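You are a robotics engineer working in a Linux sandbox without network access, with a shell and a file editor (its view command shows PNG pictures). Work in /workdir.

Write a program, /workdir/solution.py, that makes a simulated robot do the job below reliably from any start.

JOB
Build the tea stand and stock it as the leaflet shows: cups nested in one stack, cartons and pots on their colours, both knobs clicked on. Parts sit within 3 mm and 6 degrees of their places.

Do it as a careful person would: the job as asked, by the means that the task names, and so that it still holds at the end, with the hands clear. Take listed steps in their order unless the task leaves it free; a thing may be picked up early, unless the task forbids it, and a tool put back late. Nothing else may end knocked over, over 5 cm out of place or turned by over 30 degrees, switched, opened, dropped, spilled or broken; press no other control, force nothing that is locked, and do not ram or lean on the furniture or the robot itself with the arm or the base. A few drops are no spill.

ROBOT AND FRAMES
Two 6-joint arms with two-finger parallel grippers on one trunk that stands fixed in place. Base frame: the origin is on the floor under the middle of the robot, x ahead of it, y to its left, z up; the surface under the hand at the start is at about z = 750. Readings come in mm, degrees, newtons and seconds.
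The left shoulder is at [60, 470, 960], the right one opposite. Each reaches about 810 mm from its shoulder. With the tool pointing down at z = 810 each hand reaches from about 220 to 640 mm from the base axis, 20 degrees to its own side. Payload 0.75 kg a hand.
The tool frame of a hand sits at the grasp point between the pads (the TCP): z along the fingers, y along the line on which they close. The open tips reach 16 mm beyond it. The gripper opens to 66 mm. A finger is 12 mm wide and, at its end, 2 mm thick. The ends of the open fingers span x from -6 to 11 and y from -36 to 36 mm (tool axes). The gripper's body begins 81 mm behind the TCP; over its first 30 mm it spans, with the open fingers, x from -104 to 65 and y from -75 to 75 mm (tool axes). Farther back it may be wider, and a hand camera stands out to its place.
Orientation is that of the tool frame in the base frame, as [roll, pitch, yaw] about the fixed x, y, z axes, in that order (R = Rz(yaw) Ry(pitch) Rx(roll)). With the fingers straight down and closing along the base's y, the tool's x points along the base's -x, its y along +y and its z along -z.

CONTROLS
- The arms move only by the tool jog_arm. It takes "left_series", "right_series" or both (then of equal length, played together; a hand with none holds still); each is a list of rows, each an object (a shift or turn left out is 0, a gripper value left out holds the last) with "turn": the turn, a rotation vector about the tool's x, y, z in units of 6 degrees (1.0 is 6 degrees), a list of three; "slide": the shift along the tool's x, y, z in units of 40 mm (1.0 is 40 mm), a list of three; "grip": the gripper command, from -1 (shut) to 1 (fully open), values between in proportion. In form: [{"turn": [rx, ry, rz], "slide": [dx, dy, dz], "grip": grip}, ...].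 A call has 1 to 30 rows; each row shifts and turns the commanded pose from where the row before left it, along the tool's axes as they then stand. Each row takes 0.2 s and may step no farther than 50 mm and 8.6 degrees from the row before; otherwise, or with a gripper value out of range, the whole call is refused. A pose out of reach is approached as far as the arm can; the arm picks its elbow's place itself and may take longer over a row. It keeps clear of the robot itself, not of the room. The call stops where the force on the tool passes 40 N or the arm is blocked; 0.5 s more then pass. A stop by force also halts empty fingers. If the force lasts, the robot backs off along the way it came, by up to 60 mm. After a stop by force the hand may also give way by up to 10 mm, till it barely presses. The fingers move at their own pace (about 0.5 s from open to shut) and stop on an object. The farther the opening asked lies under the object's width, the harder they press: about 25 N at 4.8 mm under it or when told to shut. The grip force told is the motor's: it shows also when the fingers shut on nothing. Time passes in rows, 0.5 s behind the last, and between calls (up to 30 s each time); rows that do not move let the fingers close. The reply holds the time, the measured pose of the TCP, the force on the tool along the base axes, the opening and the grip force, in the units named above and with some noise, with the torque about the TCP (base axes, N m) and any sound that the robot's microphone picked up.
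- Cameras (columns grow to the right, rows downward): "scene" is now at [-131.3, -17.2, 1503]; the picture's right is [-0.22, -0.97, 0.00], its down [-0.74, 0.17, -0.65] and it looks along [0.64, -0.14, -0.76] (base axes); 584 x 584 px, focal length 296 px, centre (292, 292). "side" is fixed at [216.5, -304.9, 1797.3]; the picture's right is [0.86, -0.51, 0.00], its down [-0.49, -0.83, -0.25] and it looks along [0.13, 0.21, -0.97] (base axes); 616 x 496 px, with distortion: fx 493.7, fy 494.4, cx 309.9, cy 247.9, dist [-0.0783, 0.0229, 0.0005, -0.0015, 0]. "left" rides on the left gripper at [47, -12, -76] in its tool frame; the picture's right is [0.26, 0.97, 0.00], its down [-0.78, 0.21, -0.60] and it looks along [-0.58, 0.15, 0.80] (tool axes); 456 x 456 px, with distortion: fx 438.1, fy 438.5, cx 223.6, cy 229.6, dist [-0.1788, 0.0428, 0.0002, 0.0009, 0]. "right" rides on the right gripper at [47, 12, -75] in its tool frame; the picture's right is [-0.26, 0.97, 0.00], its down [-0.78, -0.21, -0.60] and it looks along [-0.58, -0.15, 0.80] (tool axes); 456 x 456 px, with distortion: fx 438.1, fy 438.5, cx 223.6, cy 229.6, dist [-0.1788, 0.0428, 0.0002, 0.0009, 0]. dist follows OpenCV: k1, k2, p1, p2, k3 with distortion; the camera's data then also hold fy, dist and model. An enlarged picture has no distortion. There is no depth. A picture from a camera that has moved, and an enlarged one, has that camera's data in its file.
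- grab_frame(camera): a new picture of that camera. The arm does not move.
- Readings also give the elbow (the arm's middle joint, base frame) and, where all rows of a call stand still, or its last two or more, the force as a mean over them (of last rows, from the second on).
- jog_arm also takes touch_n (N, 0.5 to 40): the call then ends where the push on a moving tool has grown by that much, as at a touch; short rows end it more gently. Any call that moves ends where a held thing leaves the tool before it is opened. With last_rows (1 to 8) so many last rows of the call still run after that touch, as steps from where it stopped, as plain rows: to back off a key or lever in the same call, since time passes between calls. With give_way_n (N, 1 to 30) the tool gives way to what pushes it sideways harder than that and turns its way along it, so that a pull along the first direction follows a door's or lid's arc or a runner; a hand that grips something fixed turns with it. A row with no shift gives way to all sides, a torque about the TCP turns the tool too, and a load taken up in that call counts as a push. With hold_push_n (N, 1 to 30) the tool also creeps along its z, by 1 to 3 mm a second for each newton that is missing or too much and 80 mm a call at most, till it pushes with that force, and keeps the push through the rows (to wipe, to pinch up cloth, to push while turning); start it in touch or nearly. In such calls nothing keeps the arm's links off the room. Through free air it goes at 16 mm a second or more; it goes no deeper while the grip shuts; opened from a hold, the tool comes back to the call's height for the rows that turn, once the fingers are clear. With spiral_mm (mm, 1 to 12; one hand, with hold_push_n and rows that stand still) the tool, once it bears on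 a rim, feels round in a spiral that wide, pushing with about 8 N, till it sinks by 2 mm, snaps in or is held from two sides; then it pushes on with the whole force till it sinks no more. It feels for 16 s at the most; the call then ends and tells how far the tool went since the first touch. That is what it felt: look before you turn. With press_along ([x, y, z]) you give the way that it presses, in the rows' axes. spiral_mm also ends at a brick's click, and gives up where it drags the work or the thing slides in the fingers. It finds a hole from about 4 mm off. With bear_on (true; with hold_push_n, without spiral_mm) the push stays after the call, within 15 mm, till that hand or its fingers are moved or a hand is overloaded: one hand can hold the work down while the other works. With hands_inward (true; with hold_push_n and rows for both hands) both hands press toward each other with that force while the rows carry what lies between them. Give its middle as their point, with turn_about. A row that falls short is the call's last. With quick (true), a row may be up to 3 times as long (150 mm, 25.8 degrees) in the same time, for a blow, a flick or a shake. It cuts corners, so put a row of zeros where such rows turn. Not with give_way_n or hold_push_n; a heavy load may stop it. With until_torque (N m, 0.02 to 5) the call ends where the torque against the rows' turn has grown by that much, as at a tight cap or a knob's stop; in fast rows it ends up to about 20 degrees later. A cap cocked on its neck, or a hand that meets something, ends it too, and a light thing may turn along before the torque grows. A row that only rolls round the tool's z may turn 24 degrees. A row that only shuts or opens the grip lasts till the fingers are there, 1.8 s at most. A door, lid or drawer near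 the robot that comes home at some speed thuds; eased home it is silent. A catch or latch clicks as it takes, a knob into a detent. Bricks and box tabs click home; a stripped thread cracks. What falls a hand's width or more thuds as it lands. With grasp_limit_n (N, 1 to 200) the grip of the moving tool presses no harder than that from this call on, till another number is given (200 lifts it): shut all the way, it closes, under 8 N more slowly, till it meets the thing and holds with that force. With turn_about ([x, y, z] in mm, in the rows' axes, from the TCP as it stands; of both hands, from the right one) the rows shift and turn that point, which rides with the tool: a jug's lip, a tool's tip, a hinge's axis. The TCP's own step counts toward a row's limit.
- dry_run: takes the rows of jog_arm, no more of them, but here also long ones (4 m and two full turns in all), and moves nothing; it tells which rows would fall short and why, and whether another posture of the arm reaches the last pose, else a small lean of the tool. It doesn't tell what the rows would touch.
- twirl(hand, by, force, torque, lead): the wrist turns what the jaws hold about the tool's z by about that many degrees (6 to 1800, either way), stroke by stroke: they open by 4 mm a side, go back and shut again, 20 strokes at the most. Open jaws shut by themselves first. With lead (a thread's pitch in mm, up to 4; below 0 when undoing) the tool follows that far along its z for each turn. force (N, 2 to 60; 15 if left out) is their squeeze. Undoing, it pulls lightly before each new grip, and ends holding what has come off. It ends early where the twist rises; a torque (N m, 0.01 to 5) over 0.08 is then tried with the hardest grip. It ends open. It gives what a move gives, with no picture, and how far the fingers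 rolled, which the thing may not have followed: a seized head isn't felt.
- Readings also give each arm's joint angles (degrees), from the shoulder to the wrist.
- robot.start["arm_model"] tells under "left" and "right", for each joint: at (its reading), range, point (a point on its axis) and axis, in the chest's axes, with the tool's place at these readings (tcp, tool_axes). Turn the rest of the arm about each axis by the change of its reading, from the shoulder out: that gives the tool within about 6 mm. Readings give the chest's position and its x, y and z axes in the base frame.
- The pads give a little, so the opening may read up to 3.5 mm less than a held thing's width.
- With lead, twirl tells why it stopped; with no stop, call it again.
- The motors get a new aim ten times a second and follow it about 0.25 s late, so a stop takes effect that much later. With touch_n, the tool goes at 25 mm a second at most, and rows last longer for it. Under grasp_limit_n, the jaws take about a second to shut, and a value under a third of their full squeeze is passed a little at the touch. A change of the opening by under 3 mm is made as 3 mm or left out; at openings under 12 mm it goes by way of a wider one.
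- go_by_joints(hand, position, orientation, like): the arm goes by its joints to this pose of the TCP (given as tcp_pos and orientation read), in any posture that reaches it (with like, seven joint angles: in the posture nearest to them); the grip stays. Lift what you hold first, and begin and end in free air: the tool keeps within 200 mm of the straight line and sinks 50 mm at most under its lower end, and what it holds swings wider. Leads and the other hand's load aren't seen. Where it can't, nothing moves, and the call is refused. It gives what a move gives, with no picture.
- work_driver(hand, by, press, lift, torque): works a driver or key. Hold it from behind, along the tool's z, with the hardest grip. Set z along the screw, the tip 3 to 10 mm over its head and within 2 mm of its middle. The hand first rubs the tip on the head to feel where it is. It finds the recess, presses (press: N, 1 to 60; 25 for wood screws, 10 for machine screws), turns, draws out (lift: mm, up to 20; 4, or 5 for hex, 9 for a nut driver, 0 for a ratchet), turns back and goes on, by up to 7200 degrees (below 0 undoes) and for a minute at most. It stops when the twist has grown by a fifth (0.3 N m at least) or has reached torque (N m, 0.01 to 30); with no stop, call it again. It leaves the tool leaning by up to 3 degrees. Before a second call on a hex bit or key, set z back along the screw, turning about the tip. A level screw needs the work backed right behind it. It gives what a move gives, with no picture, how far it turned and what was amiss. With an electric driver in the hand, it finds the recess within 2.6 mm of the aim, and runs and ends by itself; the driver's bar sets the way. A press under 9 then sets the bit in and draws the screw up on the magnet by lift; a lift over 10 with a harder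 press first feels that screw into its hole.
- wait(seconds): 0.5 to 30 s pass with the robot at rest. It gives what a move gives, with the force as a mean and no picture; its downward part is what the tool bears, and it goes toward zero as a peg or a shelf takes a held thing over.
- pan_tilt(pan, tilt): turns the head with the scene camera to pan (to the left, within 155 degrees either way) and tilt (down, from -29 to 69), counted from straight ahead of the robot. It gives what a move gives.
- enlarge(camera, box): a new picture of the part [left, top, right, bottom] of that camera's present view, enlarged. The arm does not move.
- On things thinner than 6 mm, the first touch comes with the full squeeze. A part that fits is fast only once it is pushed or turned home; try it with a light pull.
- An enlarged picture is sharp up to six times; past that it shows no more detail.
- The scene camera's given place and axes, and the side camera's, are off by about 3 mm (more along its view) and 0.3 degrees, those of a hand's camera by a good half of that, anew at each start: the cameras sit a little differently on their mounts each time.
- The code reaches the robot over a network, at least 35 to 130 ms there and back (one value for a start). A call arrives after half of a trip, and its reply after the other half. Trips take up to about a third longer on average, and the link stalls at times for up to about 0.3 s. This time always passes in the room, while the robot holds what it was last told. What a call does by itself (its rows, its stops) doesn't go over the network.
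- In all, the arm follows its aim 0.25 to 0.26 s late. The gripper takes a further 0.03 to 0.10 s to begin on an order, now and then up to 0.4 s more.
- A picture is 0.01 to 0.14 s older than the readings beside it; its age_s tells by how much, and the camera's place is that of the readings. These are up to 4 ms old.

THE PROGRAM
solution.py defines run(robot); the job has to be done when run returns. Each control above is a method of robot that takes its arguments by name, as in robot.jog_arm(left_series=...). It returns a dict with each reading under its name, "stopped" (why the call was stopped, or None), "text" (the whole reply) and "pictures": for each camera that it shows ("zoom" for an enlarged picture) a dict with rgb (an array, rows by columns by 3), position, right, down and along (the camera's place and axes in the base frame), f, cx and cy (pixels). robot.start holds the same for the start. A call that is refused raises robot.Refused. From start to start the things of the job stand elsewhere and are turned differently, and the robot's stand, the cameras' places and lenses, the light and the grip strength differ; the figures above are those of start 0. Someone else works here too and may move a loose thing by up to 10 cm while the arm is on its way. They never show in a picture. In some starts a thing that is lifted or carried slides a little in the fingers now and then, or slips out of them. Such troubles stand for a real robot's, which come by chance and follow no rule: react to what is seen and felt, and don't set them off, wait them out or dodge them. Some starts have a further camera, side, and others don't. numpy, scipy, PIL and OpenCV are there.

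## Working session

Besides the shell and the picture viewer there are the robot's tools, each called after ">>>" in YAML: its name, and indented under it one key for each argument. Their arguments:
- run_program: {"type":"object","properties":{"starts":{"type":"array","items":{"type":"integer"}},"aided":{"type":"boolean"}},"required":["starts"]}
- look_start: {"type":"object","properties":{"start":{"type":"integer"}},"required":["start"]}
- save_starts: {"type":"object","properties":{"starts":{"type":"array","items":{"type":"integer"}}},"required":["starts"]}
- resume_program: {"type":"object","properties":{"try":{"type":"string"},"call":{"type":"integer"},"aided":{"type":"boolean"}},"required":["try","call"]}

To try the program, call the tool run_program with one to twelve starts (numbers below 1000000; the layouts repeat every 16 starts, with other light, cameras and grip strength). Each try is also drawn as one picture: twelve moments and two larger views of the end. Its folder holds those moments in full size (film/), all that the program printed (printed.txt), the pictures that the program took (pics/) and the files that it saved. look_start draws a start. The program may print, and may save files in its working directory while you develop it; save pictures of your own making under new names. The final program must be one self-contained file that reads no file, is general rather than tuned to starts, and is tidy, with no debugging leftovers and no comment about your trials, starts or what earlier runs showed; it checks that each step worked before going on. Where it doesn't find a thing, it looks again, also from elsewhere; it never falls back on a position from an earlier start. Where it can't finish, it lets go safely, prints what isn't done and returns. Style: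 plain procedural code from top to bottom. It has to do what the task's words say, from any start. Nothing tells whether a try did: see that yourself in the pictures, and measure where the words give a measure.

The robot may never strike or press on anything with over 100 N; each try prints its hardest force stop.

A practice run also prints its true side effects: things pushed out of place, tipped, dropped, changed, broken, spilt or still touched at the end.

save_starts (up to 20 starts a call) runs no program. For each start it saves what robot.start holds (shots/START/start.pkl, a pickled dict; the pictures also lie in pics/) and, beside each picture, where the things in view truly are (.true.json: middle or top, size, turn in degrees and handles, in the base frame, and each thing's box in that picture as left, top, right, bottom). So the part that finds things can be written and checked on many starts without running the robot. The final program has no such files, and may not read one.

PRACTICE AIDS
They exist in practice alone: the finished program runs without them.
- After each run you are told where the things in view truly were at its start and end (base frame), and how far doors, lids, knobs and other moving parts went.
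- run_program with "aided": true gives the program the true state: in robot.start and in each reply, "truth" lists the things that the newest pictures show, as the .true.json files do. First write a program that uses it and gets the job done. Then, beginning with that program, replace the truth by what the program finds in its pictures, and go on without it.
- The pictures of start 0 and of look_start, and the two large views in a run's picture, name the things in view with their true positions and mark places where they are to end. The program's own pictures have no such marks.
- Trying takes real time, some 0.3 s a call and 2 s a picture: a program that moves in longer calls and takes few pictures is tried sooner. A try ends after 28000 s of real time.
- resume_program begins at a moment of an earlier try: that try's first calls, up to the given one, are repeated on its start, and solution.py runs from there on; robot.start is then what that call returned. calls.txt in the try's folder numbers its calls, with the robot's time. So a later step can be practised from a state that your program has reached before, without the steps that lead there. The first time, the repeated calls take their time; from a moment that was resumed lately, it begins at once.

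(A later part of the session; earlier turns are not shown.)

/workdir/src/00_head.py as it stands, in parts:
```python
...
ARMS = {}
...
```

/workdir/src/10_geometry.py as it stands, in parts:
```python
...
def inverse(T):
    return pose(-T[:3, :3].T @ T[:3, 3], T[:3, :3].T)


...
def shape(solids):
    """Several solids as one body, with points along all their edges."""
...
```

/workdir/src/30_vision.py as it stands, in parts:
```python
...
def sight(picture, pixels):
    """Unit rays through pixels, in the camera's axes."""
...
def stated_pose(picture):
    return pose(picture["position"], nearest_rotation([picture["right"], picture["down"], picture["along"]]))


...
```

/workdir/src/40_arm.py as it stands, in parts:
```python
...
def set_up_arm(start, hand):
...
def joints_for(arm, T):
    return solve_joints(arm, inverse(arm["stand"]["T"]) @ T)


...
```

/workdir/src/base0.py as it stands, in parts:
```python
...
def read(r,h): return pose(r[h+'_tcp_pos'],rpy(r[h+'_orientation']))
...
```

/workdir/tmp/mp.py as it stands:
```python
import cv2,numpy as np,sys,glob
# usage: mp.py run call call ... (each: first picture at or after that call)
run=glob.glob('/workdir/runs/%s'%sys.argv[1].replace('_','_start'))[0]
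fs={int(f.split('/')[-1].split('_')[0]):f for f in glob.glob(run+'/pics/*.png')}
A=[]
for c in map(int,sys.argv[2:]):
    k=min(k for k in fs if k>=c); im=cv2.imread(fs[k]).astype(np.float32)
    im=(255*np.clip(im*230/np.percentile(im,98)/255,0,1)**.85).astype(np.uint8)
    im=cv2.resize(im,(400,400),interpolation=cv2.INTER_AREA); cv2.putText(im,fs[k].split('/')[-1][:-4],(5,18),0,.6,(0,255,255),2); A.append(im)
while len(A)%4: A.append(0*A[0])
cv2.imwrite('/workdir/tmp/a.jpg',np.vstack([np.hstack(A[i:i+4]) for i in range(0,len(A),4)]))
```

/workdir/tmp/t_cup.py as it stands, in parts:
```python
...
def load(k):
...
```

View /workdir/tmp/b.jpg

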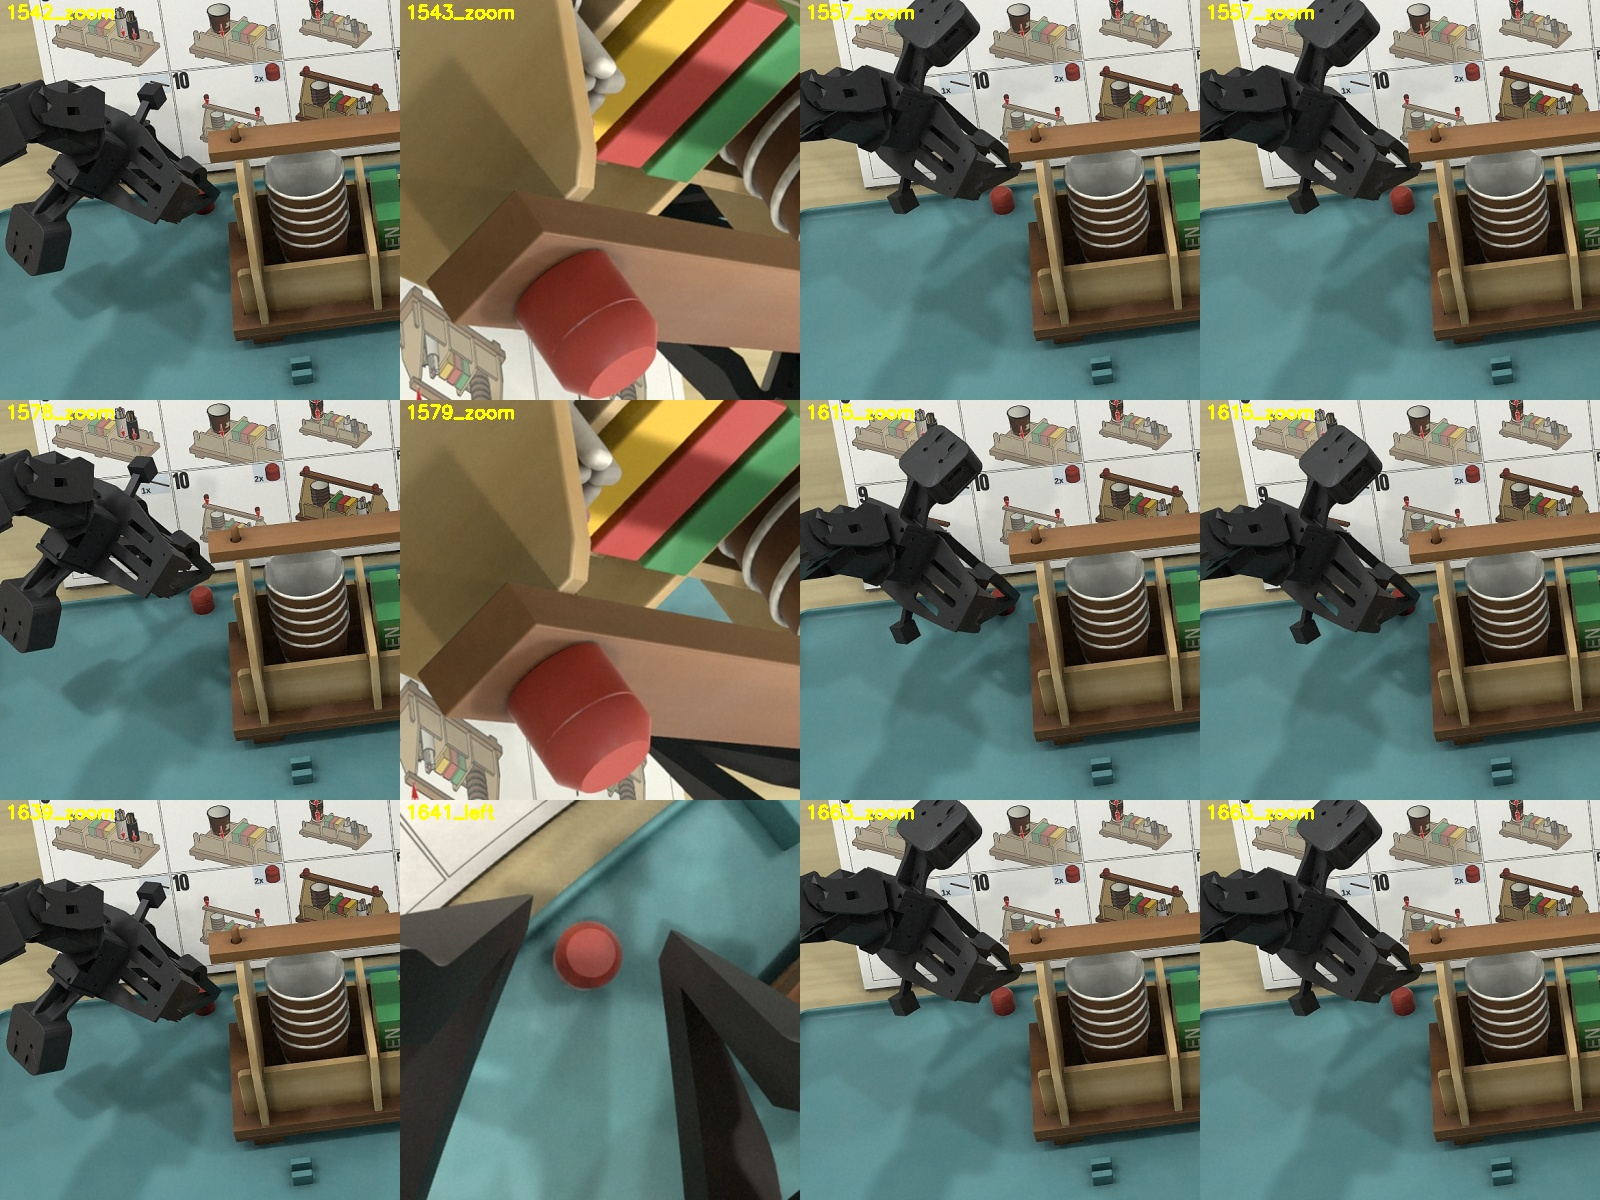

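View /workdir/tmp/a.jpg

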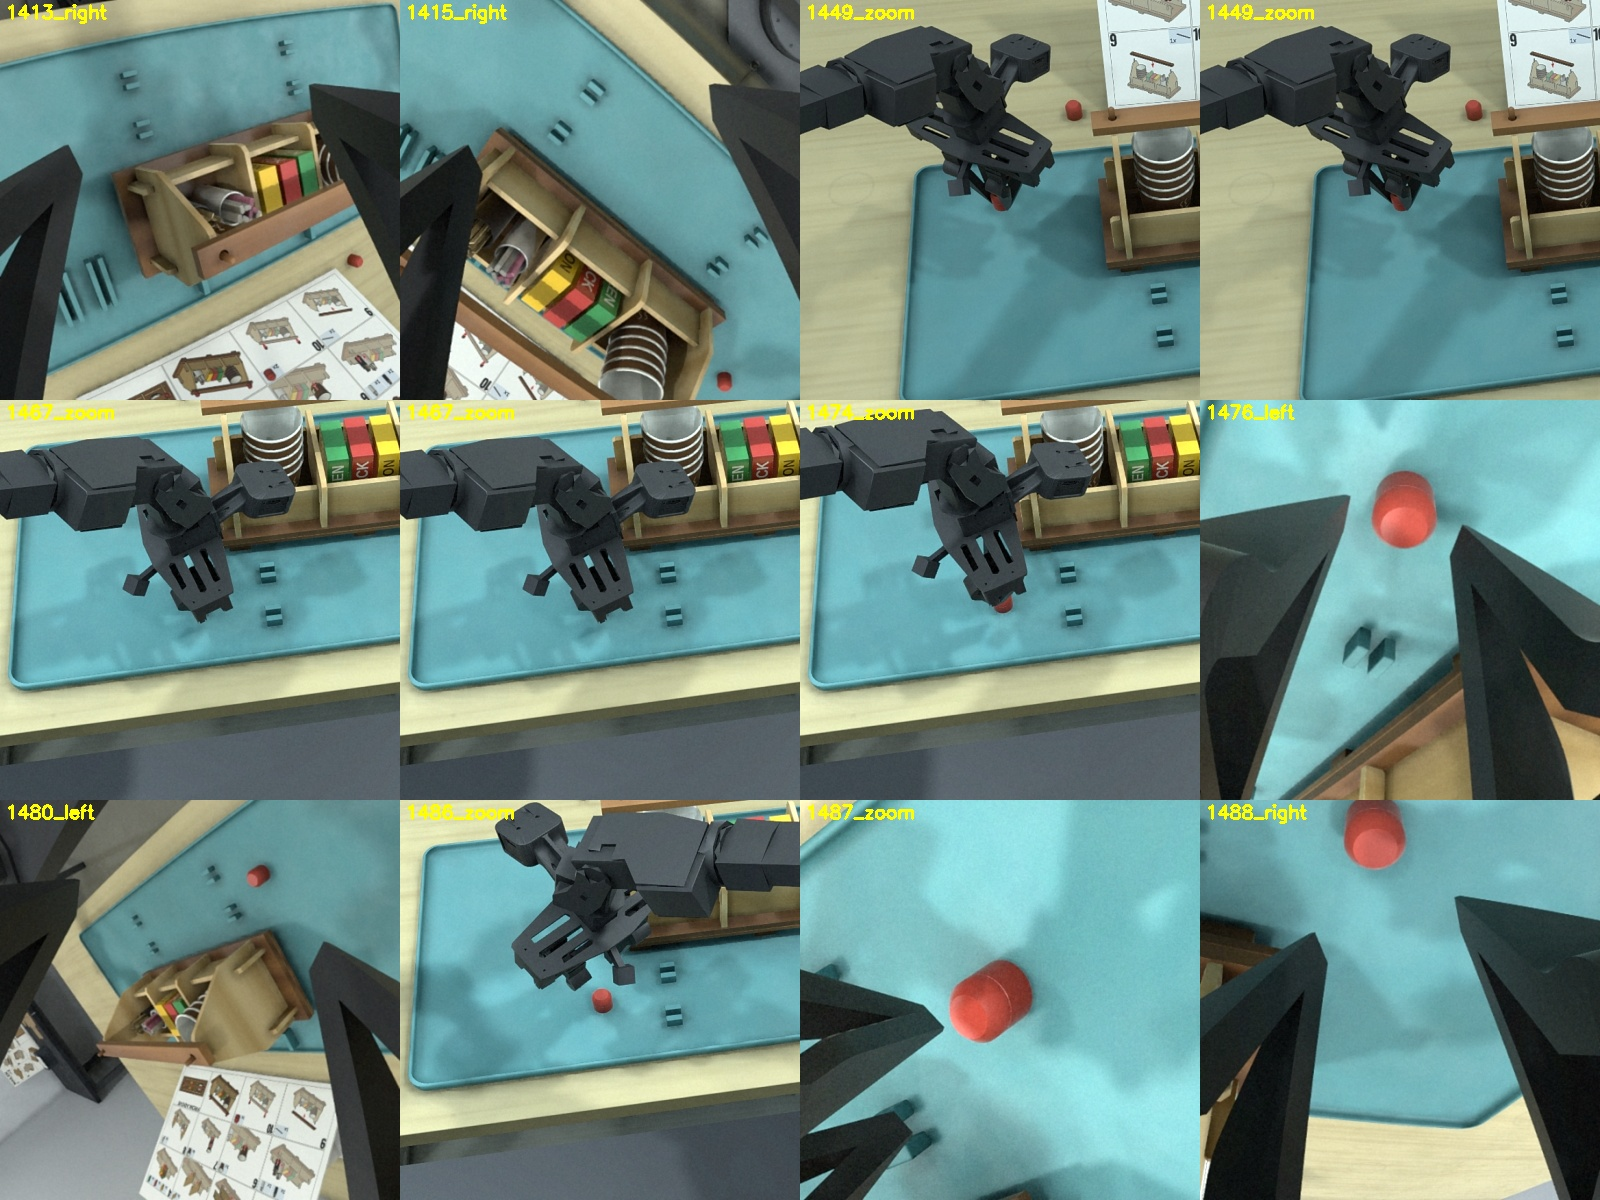

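```bash
cd /workdir && ls runs/050_start82/pics | grep png | sort -n | tail -42 | tr '\n' ' '; echo; ls runs/050_start74/pics | grep png | sort -n | tail -62 | tr '\n' ' '; L=$(ls runs/050_start82/pics | grep png | sort -n | tail -22 | cut -d_ -f1); python tmp/mp.py 050_82 $(echo $L | cut -d' ' -f1,3,4,6,7,9,10,12,13,15,16,17,18,20,21,22); cat runs/050_start74/pics/1641_left.json
```

```text
1429_left.png 1437_zoom.png 1438_zoom.png 1439_left.png 1449_zoom.png 1450_zoom.png 1451_left.png 1455_zoom.png 1456_zoom.png 1457_left.png 1467_zoom.png 1468_zoom.png 1469_left.png 1474_zoom.png 1475_zoom.png 1476_left.png 1480_left.png 1486_zoom.png 1487_zoom.png 1488_right.png 1497_zoom.png 1498_zoom.png 1499_right.png 1508_zoom.png 1509_zoom.png 1510_right.png 1514_zoom.png 1515_zoom.png 1516_right.png 1521_zoom.png 1522_zoom.png 1523_right.png 1535_zoom.png 1536_zoom.png 1537_right.png 1540_zoom.png 1541_zoom.png 1542_right.png 1548_right.png 1549_zoom.png 1550_zoom.png 1551_zoom.png 
1476_right.png 1497_zoom.png 1498_zoom.png 1499_right.png 1502_zoom.png 1503_zoom.png 1504_right.png 1506_zoom.png 1507_zoom.png 1508_right.png 1522_zoom.png 1523_zoom.png 1524_right.png 1528_right.png 1533_zoom.png 1534_zoom.png 1535_left.png 1542_zoom.png 1543_zoom.png 1544_left.png 1557_zoom.png 1558_zoom.png 1559_left.png 1567_zoom.png 1568_zoom.png 1569_left.png 1578_zoom.png 1579_zoom.png 1580_left.png 1587_zoom.png 1588_zoom.png 1589_left.png 1602_zoom.png 1603_zoom.png 1604_left.png 1605_zoom.png 1606_right.png 1615_zoom.png 1616_zoom.png 1617_left.png 1630_zoom.png 1631_zoom.png 1632_left.png 1639_zoom.png 1640_zoom.png 1641_left.png 1663_zoom.png 1664_zoom.png 1665_left.png 1672_zoom.png 1673_zoom.png 1674_left.png 1694_zoom.png 1695_zoom.png 1696_left.png 1702_zoom.png 1703_zoom.png 1704_left.png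 1724_left.png 1725_zoom.png 1726_zoom.png 1727_zoom.png {"position": [639.3, 110.3, 882.6], "right": [-0.6837, -0.7184, 0.1282], "down": [-0.7266, 0.6865, -0.0278], "along": [-0.068, -0.1122, -0.9914], "f": 438.1, "cx": 223.6, "cy": 229.6, "fy": 438.5, "dist": [-0.1788, 0.0428, 0.0002, 0.0009, 0], "model": "radial", "age_s": 0.028}
```

View /workdir/tmp/a.jpg

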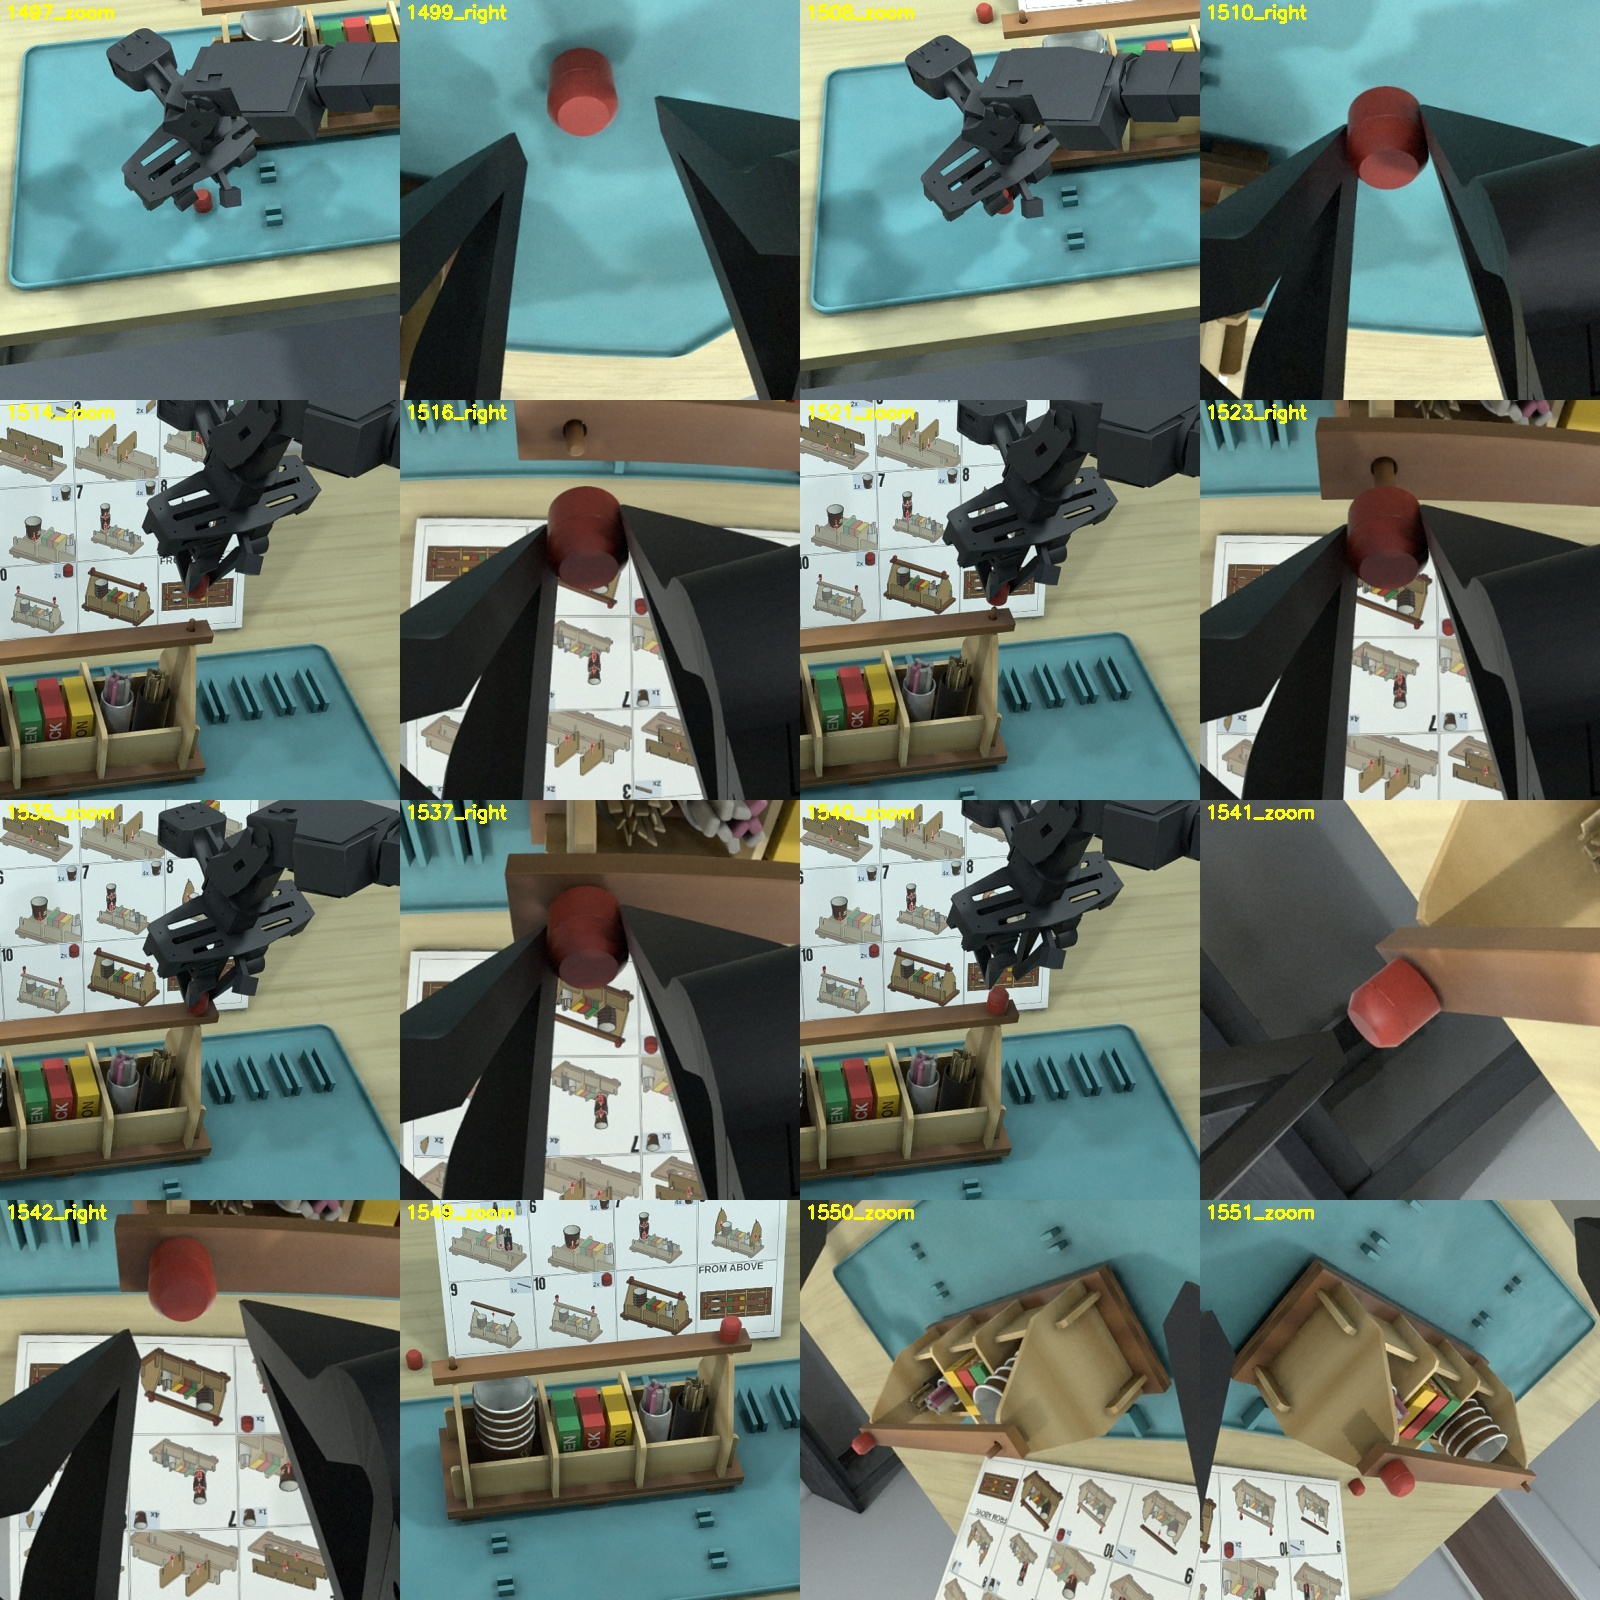

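```bash
cd /workdir && export OMP_NUM_THREADS=1 OPENBLAS_NUM_THREADS=1 && cat > tmp/t_k2.py <<'EOF'
exec(open('/workdir/dev.py').read())
import json
def pic(run,n):
    f=glob.glob('runs/%s/pics/%03d_*.png'%(run,n))[0]; p=json.load(open(f[:-4]+'.json')); p['rgb']=np.array(Image.open(f).convert('RGB')); return p
def hit(p,px,z):
    C=stated_pose(p); r=sight(p,np.array([px],float))[0]@C[:3,:3].T; return C[:3,3]+r*(z-C[2,3])/r[2]
p=pic('050_start82',1549); s=p['rgb'].shape[0]/400
print(hit(p,(14*s,159*s),760), hit(p,(330*s,129*s),936))
start=pickle.load(open('shots/10/start.pkl','rb'))
for h in ('left','right'): set_up_arm(start,h)
a=ARMS['left']
for n in (1535,1544,1559,1569,1580,1589,1604,1617,1632,1641,1665,1674,1696,1704):
    p=pic('050_start74',n); T=stated_pose(p)@inverse(a['mount']); print(n,T[:3,3].round(),T[:3,2].round(2),T[:3,1].round(2),joints_for(a,T).round(1))
EOF
python tmp/t_k2.py; ls -d runs/04*_start{58,42,26,10,66,34,18,2} 2>/dev/null; for r in runs/049_start66 $(ls -d runs/04*_start{58,42,26} 2>/dev/null); do echo $r; grep "PLAN knob" $r/log.txt; done
```

```text
[683.43  42.18 760.  ] [ 484.03 -275.63  936.  ]
1535 [633.  96. 819.] [ 0.37 -0.5  -0.78] [-0.82 -0.57 -0.02] [ -28.9   68.9   39.6  -24.4   38.3 -138.6]
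1544 [636.  97. 792.] [ 0.38 -0.49 -0.79] [-0.82 -0.57 -0.04] [ -28.9   71.9   38.9  -24.6   35.9 -137.1]
1559 [636.  89. 826.] [ 0.43 -0.59 -0.68] [0.82 0.57 0.03] [-28.4  66.4  47.1 -40.4  28.5  56.8]
1569 [638.  96. 794.] [ 0.44 -0.57 -0.69] [0.82 0.58 0.04] [-27.9  69.5  47.2 -43.2  26.   61.1]
1580 [636.  97. 820.] [ 0.38 -0.5  -0.78] [-0.82 -0.57 -0.03] [ -28.7   69.    39.2  -24.5   38.2 -138.2]
1589 [636.  96. 794.] [ 0.38 -0.5  -0.78] [-0.82 -0.57 -0.04] [ -28.7   71.7   39.1  -25.8   35.9 -136.2]
1604 [638.  90. 827.] [ 0.43 -0.58 -0.69] [0.82 0.58 0.03] [-28.3  66.8  46.1 -39.1  29.2  55.4]
1617 [639.  96. 792.] [ 0.45 -0.57 -0.69] [0.82 0.57 0.05] [-27.9  69.8  47.3 -43.9  25.3  62.3]
1632 [638.  96. 819.] [ 0.38 -0.5  -0.78] [-0.82 -0.57 -0.03] [ -28.7   69.5   38.3  -24.3   38.5 -138.6]
1641 [637.  95. 794.] [ 0.38 -0.5  -0.78] [-0.82 -0.57 -0.03] [ -28.8   72.    38.3  -25.5   36.2 -136.7]
1665 [637.  89. 825.] [ 0.43 -0.58 -0.69] [0.82 0.57 0.03] [-28.3  66.9  46.3 -39.6  28.9  56.4]
1674 [640.  96. 797.] [ 0.44 -0.58 -0.69] [0.82 0.58 0.03] [-27.7  69.6  46.7 -43.4  26.6  60.7]
1696 [637.  97. 820.] [ 0.38 -0.5  -0.78] [-0.82 -0.57 -0.03] [ -28.7   69.3   38.5  -24.1   38.6 -138.7]
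1704 [637.  96. 793.] [ 0.38 -0.5  -0.78] [-0.82 -0.56 -0.04] [ -28.7   72.    38.4  -25.4   36.4 -136.2]
runs/040_start10
runs/041_start34
runs/041_start42
runs/042_start58
runs/045_start10
runs/045_start2
runs/046_start2
runs/047_start2
runs/048_start2
runs/049_start66
runs/049_start66
[1347 t1459 c304] PLAN knob knob 1 left cost 5.3 at [ 0.  0. 15.] w20 along [ 0.5  -0.35 -0.79] RELAY [ -45. -120.   -0.]
[1405 t1532 c322] PLAN knob knob 1 right cost 1.0 at [ 0.  0. 13.] w20 along [ 0. -0. -1.]
[1477 t1620 c339] PLAN knob knob 2 left cost 1.5 at [ 0.  0. 13.] w20 along [ 0.51  0.   -0.86]
runs/041_start42
runs/042_start58
[1393 t1345 c250] PLAN knob knob 1 left cost 4.2 at [ 0.  0. 13.] w20 along [ 0.27 -0.27 -0.92] RELAY [ -45. -120.    0.]
[1447 t1404 c263] PLAN knob knob 1 right cost 1.0 at [ 0.  0. 13.] w20 along [ 0.  0. -1.]
[1542 t1492 c275] PLAN knob knob 2 left cost 4.1 at [ 0.  0. 15.] w20 along [ 0.31 -0.53 -0.79]
[1575 t1529 c279] PLAN knob knob 2 left cost 4.7 at [ 0.  0. 15.] w20 along [ 0.36 -0.61 -0.7 ]
[1601 t1556 c283] PLAN knob knob 2 left cost 5.3 at [ 0.  0. 15.] w20 along [ 0.44 -0.43 -0.79]
```

```bash
cd /workdir && export OMP_NUM_THREADS=1 OPENBLAS_NUM_THREADS=1 && cat > tmp/t_k3.py <<'EOF'
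exec(open('/workdir/tmp/t_k2.py').read().split("p=pic(")[0])
run='050_start82'
for f in sorted(glob.glob('runs/%s/pics/*.png'%run),key=lambda f:int(f.split('/')[-1].split('_')[0])):
    n=int(f.split('/')[-1].split('_')[0]); j=json.load(open(f[:-4]+'.json')) if os.path.exists(f[:-4]+'.json') else None
    if not j or j['position'][2]<1400 or 'side' in f: continue
    p=dict(j,rgb=np.array(Image.open(f).convert('RGB'))); rgb=p['rgb'].astype(float)
    m=((rgb[...,0]>1.9*rgb[...,1])&(rgb[...,0]>1.9*rgb[...,2])&(rgb[...,0]>50)).astype(np.uint8)
    k,lab,st,cen=cv2.connectedComponentsWithStats(m); out=[]
    for i in range(1,k):
        P=hit(p,cen[i]+.5,760); area=st[i,4]*(1100/p['f'])**2
        if P[0]>590 and P[0]<740 and P[1]>-20 and P[1]<200 and 200<area<700: out.append(P[:2].round().astype(int).tolist())
    if out: print(n,out,end='; ')
EOF
python tmp/t_k3.py
```

```text
6 [[649, 112]]; 9 [[648, 112]]; 64 [[649, 112]]; 288 [[649, 112]]; 297 [[650, 113]]; 310 [[649, 113]]; 331 [[649, 112]]; 337 [[649, 112]]; 810 [[648, 112]]; 822 [[648, 112]]; 835 [[649, 112]]; 838 [[649, 112]]; 844 [[649, 112]]; 852 [[649, 113]]; 871 [[650, 113]]; 877 [[650, 112]]; 916 [[648, 112]]; 960 [[649, 112]]; 979 [[649, 113]]; 995 [[649, 112]]; 1001 [[649, 112]]; 1064 [[650, 113]]; 1072 [[649, 112]]; 1081 [[649, 112]]; 1092 [[649, 112]]; 1095 [[649, 112]]; 1166 [[650, 113]]; 1173 [[649, 113]]; 1190 [[649, 113]]; 1205 [[649, 112]]; 1212 [[650, 113]]; 1392 [[688, 41]]; 1397 [[686, 42]]; 1422 [[684, 42]]; 1427 [[686, 42]]; 1437 [[685, 42]]; 1449 [[685, 42]]; 1508 [[684, 42]]; 1549 [[684, 42]]; 
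```

```bash
cd /workdir && . tmp/fn.sh; show 042_start58 1542 1632 200; awk '$1>=1560 && $1<=1574' runs/042_start58/joints.txt
```

```text
[1542] CHECKPOINT 18
[1542] PLAN knob knob 2 left cost 4.1 at [0. 0. 15.] w20 along [0.31 -0.53 -0.79]
[1544] r 24 d [-134. -261.9 40.4] mv [-133.1 -258.9 37.8] off [1.6 1.1 -7.8] w 65.6 g 0.0 s 2.8 F [9 -3 1] 
[1545] look 171 r0.86 corr 0.2 
[1548] l 31 d [234.4 -207.2 -222.1] mv [235. -206.2 -225.5] off [-3.6 0. -1.8] w 38.1 g 0.1 s 1.2 F [-16 10 3] 
[1551] look 172 s0.95 r0.91 l0.93 corr 0.8 
[1552] l 1 d [3.1 1.3 0.1] mv [2.3 -1.1 -0.8] off [-4.3 -2.4 -2.7] w 38.1 g 0.2 s 0.4 F [-14 7 3] 
[1553] l 1 d [0.8 2.4 0. ] mv [1.5 -0.2 0.5] off [-3.6 -5. -2.2] w 38.1 g 0.0 s 0.8 F [3 -1 2] 
[1554] l 1 d [-0.7 2.6 -0. ] mv [-3. 1.7 -7.6] off [-5.8 -5.9 -9.8] w 38.1 g 0.0 s -6.7 F [8 -5 -2] 
[1555] l 1 d [-0.1 1.3 -15.4] mv [1.7 1.2 -2.9] off [-3.9 -6.1 2.7] w 38.1 g 0.1 s 5.7 F [-5 2 3] 
[1556] l 1 d [-0.1 -0.4 -5.5] mv [0.1 0.6 -6.3] off [-3.7 -5. 2. ] w 38.1 g 0.1 s 4.7 F [-4 2 2] 
[1557] l 1 d [0.3 -0.8 -3. ] mv [-0.4 -1.5 -4.7] off [-4.4 -5.7 0.3] w 38.1 g 0.0 s 3.8 F [-7 2 3] 
[1558] l 1 d [0.7 0.7 -1.3] mv [0.2 -0.2 0.1] off [-4.9 -6.6 1.7] w 38.1 g 0.0 s 5.2 F [-2 0 4] 
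[1559] l 1 d [0.4 0.6 -1.4] mv [1. 1.6 -1.3] off [-4.3 -5.5 1.8] w 38.1 g 0.2 s 5.3 F [-9 4 3] 
[1560] l 1 d [-0.5 -1. -0. ] mv [-0. -0.6 0.2] off [-3.8 -5.1 2.1] w 38.1 g 0.0 s 5.6 F [-2 1 3] 
[1563] look 173 s0.95 r0.91 l0.96 corr 0.5 
[1564] l 1 d [-0.2 -0.5 -8.1] mv [-1.4 -0.1 -10.9] off [-4.9 -4.8 -0.7] w 38.1 g 0.1 s 3.6 F [-13 6 4] 
[1565] l 1 d [1.1 -0.5 -3.2] mv [0.2 -0.5 -3.3] off [-5.8 -4.8 -0.9] w 38.1 g 0.2 s 3.5 F [-14 6 4] 
[1566] l 1 d [0.6 -0.1 -2. ] mv [-0.3 -0. -1.4] off [-6.7 -4.7 -0.3] w 37.8 g 0.0 s 4.1 F [-14 7 5] 
[1567] l 1 d [0.9 -0.1 -2. ] mv [3.1 -0.2 -0.3] off [-4.5 -4.7 1.5] w 37.8 g 0.1 s 5.8 F [-15 7 6] 
[1568] l 1 d [-2.1 0. -2. ] mv [0.4 -0.8 0.1] off [-2. -5.6 3.5] w 38.1 g 0.4 s 7.9 F [-13 6 5] 
[1569] l 1 d [-1.8 0.7 -1.9] mv [-0.8 0.2 0.2] off [-1. -6.1 5.7] w 38.3 g 0.7 s 10.1 F [-12 5 6] 
[1570] l 1 d [-0.9 0.4 -2. ] mv [0. 0. -0.] off [-0. -6.5 7.6] w 38.1 g 0.4 s 12.0 F [-13 6 6] 
[1571] l 1 d [-1.1 0.4 -2. ] mv [0.1 -0.1 -0. ] off [1.2 -7. 9.6] w 37.8 g 0.1 s 14.0 F [5 -2 6] 
[1572] l 1 d [-1.2 0.5 -1.9] mv [-0.6 0.2 0.1] off [1.8 -7.3 11.6] w 38.3 g 0.1 s 16.0 F [-6 3 7] 
[1573] l 1 d [-0.6 0.3 -2. ] mv [0.1 0. -0.1] off [2.6 -7.6 13.5] w 38.1 g 0.7 s 17.9 F [-12 6 8] 
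[1574] l 1 d [-0.4 -0. 52. ] mv [-8.4 4.6 20.8] off [-5.3 -3.2 -17.6] w 38.1 g 0.0 s -13.3 F [17 -9 -6] 
[1575] l 1 d [-0.7 0.4 18.4] mv [-1.8 0.7 17. ] off [-6.4 -2.8 -19. ] w 38.1 g 0.0 s -14.7 F [12 -6 -6] 
[1575] PICK knob 2 False 38.1
[1575] CARRY False
[1575] PLAN knob knob 2 left cost 4.7 at [0. 0. 15.] w20 along [0.36 -0.61 -0.7 ]
[1577] l 1 d [-6.5 -2.7 -15.8] mv [-1.8 0.3 -1.8] off [-1.8 0.3 -4.8] w 38.1 g 0.0 s -0.4 F [5 -2 0] 
[1579] l 16 d [11. -6.9 2.5] mv [7.8 -14.4 10.3] off [-4.7 -6.6 3.1] w 38.1 g 0.1 s 7.4 F [-3 1 3] 
[1582] look 174 s0.95 r0.91 l0.95 corr 0.2 
[1583] l 1 d [5.1 6.5 0. ] mv [4.1 6.3 -2.2] off [-5.7 -6.8 0.8] w 38.1 g 0.2 s 5.2 F [-2 1 2] 
[1584] l 1 d [0.5 0.1 -11.7] mv [0.3 0.1 -9.5] off [-5.9 -6.8 3.1] w 38.1 g 0.1 s 6.0 F [-2 0 4] 
[1585] l 1 d [0.2 0. -7.5] mv [-0.6 0.4 -7.8] off [-6.7 -6.4 2.7] w 38.1 g 0.0 s 5.1 F [-2 0 4] 
[1586] l 1 d [1. -0.3 -4. ] mv [0.9 0.9 -6.6] off [-6.8 -5.3 0.1] w 38.1 g 0.1 s 3.5 F [-4 2 4] 
[1587] l 1 d [0.1 -1. -2.2] mv [-0.2 -0.7 -3.6] off [-7.1 -5. -1.2] w 38.1 g 0.1 s 2.1 F [-12 4 5] 
[1590] look 175 s0.95 r0.92 l0.96 corr 0.4 
[1591] l 1 d [-0. -0.1 -7.5] mv [-0.3 0.4 -8.7] off [-7.3 -4.5 -2.5] w 38.1 g 0.0 s 2.7 F [-13 5 5] 
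[1592] l 1 d [0.2 -0.5 -3.5] mv [0.8 -0.2 -2.9] off [-6.8 -4.2 -1.8] w 38.1 g 0.1 s 3.3 F [-14 6 5] 
[1593] l 1 d [-0.5 -0.3 -2.2] mv [0.4 -0.3 -1.7] off [-5.8 -4.2 -1.3] w 38.1 g 0.1 s 3.8 F [-10 4 5] 
[1594] l 1 d [-0.8 -0. -2. ] mv [0.3 -1. -0.2] off [-4.7 -5.2 0.5] w 38.1 g 0.0 s 5.7 F [-13 5 6] 
[1595] l 1 d [-0.9 0.9 -2. ] mv [0.7 0.6 -0. ] off [-3.1 -5.6 2.5] w 38.1 g 0.0 s 7.6 F [-11 5 4] 
[1596] l 1 d [-1.6 0.1 -2. ] mv [-0.9 -0.2 0.1] off [-2.4 -5.9 4.6] w 38.1 g 0.0 s 9.7 F [-6 2 6] 
[1597] l 1 d [-0.6 0.4 -2. ] mv [-0.1 0. 0. ] off [-2. -6.3 6.6] w 37.8 g 0.1 s 11.7 F [-3 0 5] 
[1598] l 1 d [-0.6 0.4 -2. ] mv [-0.5 -0.2 0.2] off [-1.8 -6.9 8.7] w 38.1 g 0.3 s 13.9 F [-10 4 7] 
[1599] l 1 d [-0.2 0.5 -2. ] mv [0.2 -0.1 0. ] off [-1.4 -7.6 10.7] w 37.8 g 0.1 s 15.9 F [-12 5 9] 
[1600] l 1 d [-1. 0.4 52.6] mv [-7.3 3.9 24. ] off [-7.7 -4.2 -17.8] w 38.1 g 0.2 s -12.6 F [14 -7 -6] 
[1601] l 1 d [-0.4 0.4 16.2] mv [-0.4 0.8 13.9] off [-7.6 -3.9 -20. ] w 38.1 g 0.0 s -14.8 F [12 -6 -7] 
[1601] PICK knob 2 False 38.1
[1601] CARRY False
[1601] PLAN knob knob 2 left cost 5.3 at [0. 0. 15.] w20 along [0.44 -0.43 -0.79]
[1603] l 4 d [-8.1 -4. 84. ] mv [-5.7 0.4 79.6] off [-5.2 0.4 -23.5] w 38.1 g 0.1 s -18.4 F [0 1 -5] 
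[1604] l 14 d [3.8 -3.6 0.4] mv [7. 1.5 2.7] off [-2.4 4.6 -20.9] w 38.1 g 0.0 s -15.7 F [5 -2 -3] 
[1605] l 4 d [0.5 0. -105.2] mv [2.2 -3. -80.4] off [-0.6 1.7 3.9] w 38.1 g 0.1 s 6.8 F [2 -1 3] 
[1608] look 176 s0.95 r0.94 l0.93 corr 0.4 
[1609] l 1 d [0.1 -0.6 -13. ] mv [-0.9 0.1 -16.8] off [-1.6 2.4 -0. ] w 38.1 g 0.1 s 3.7 F [-5 2 4] 
[1610] l 1 d [0.8 -0.7 -5.4] mv [-0.1 0. -7.8] off [-2.5 3.2 -2.4] w 38.1 g 0.1 s 2.9 F [-12 5 4] 
[1611] l 1 d [1. -1. -3.] mv [1.4 -3. -0.8] off [-2.2 1.2 -0.1] w 38.1 g 0.0 s 5.2 F [-6 3 4] 
[1612] l 1 d [-0.2 1.8 -2.9] mv [1. 0.8 -0.9] off [-0.9 0.2 1.9] w 38.1 g 0.0 s 7.2 F [-5 3 4] 
[1613] l 1 d [-1. 0.4 -2.5] mv [-3.2 1.4 -6.8] off [-3.2 1.1 -2.5] w 38.1 g 0.1 s 3.6 F [-12 7 4] 
[1614] l 1 d [2.3 -0.7 -0. ] mv [3.6 -1.6 2.7] off [-1.8 0.2 0.2] w 38.1 g 0.0 s 6.3 F [-2 2 3] 
[1615] l 1 d [-1.7 1.2 0.1] mv [-1.3 0.8 -1.2] off [-1.4 -0.2 -1.1] w 38.1 g 0.1 s 5.1 F [1 2 3] 
[1618] look 177 s0.94 r0.92 l0.98 corr 0.2 
[1619] l 1 d [-0.2 -0.1 -6.4] mv [-0.3 1. -5. ] off [-1.5 0.9 0.3] w 38.1 g 0.1 s 5.5 F [-5 3 3] 
[1620] l 1 d [0.1 -1. -4.2] mv [-1.2 0.3 -6.7] off [-2.8 2.2 -2.2] w 38.1 g 0.1 s 3.7 F [-13 7 4] 
[1621] l 1 d [1.2 -1. -2. ] mv [0.7 -3.8 0.1] off [-3.2 -0.5 -0.1] w 38.1 g 0.1 s 5.9 F [-6 4 4] 
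[1622] l 1 d [0.3 2.5 -1.9] mv [0.6 1.6 -1.3] off [-2.9 -1.4 0.5] w 38.1 g 0.1 s 6.5 F [-4 3 4] 
[1623] l 1 d [-0.2 0.2 -1.3] mv [0.9 -0.1 0.4] off [-1.9 -1.7 2.3] w 38.1 g 0.2 s 8.2 F [1 -1 4] 
[1624] l 1 d [-0.9 0.7 -1.7] mv [-1.4 1.7 -2.5] off [-2.4 -0.8 1.5] w 37.8 g 0.0 s 7.4 F [-15 8 5] 
[1625] grasp off [-1. -0.1 -1.7] w 18.7
[1626] l 1 d [-0.9 0.3 48.7] mv [-3.5 1.8 28.6] off [-5.3 -0.3 -19.6] w 18.7 g 32.7 s -13.6 F [13 -7 -5] 
[1627] l 1 d [-0.5 0.2 11.6] mv [-0.4 0.7 13.7] off [-5.2 0.2 -17.4] w 18.7 g 33.1 s -11.5 F [18 -9 -5] 
[1630] look 178 s0.96 r0.90 l0.84 corr 0.1 slip [0. 0. 0.4 0. 0.2 -0. ] 0.89[0, 0, 71] at 
[1630] PICK knob 2 True 18.7
[1631] l 4 d [-5.8 0.2 105.8] mv [-6.8 1. 100.1] off [-6.2 1. -23.1] w 18.7 g 33.3 s -17.2 F [0 1 -5] [-95.86 -51.16 -28.61 0.03 -2.37 -45.67]
1560 l -27.23 72.78 37.24 -29.56 40.1 -129.2 -0.0 -0.05 0.19 -0.45 -0.28 0.13 0.49 0.36 -0.37 0.25 0.01 0.52
1564 l -27.2 73.95 36.94 -30.31 39.88 -128.7 0.03 1.17 -0.3 -0.75 -0.22 0.49 0.45 0.07 -0.18 0.3 -0.42 0.76
1565 l -27.23 74.29 37.02 -30.72 39.28 -128.05 -0.03 0.34 0.08 -0.41 -0.59 0.65 0.48 0.16 -0.34 0.24 -0.53 0.78
1566 l -27.22 74.42 37.03 -30.91 39.25 -127.84 0.02 0.13 0.01 -0.2 -0.03 0.21 0.46 0.29 -0.4 0.27 -0.87 0.87
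1567 l -27.18 74.68 36.87 -31.22 38.28 -127.04 0.04 0.26 -0.16 -0.3 -0.97 0.8 0.42 0.31 -0.29 0.36 -0.4 0.47
1568 l -27.17 74.87 36.53 -31.47 38.39 -127.12 0.01 0.19 -0.34 -0.26 0.11 -0.08 0.42 0.25 -0.02 0.55 0.09 0.21
1569 l -27.05 74.95 36.26 -31.79 39.11 -126.92 0.12 0.08 -0.27 -0.31 0.72 0.21 0.31 0.26 0.2 1.2 0.01 -0.53
1570 l -27.13 74.95 36.17 -31.24 39.15 -127.73 -0.08 0.0 -0.1 0.54 0.04 -0.81 0.39 0.41 0.23 0.79 0.22 -0.02
1571 l -27.16 74.96 36.15 -31.16 39.1 -127.9 -0.02 0.01 -0.01 0.09 -0.05 -0.16 0.42 0.56 0.19 0.82 0.6 -0.07
1572 l -27.12 74.99 35.98 -31.08 39.57 -127.89 0.04 0.03 -0.18 0.08 0.47 0.01 0.39 0.66 0.31 0.93 0.5 -0.28
1573 l -27.1 75.12 35.67 -30.95 39.86 -128.03 0.02 0.14 -0.31 0.13 0.3 -0.14 0.37 0.71 0.56 0.85 0.33 -0.23
1574 l -27.08 71.98 36.79 -28.21 44.22 -131.43 0.02 -3.15 1.12 2.74 4.36 -3.4 0.35 -1.75 0.37 0.5 -0.02 0.04
```

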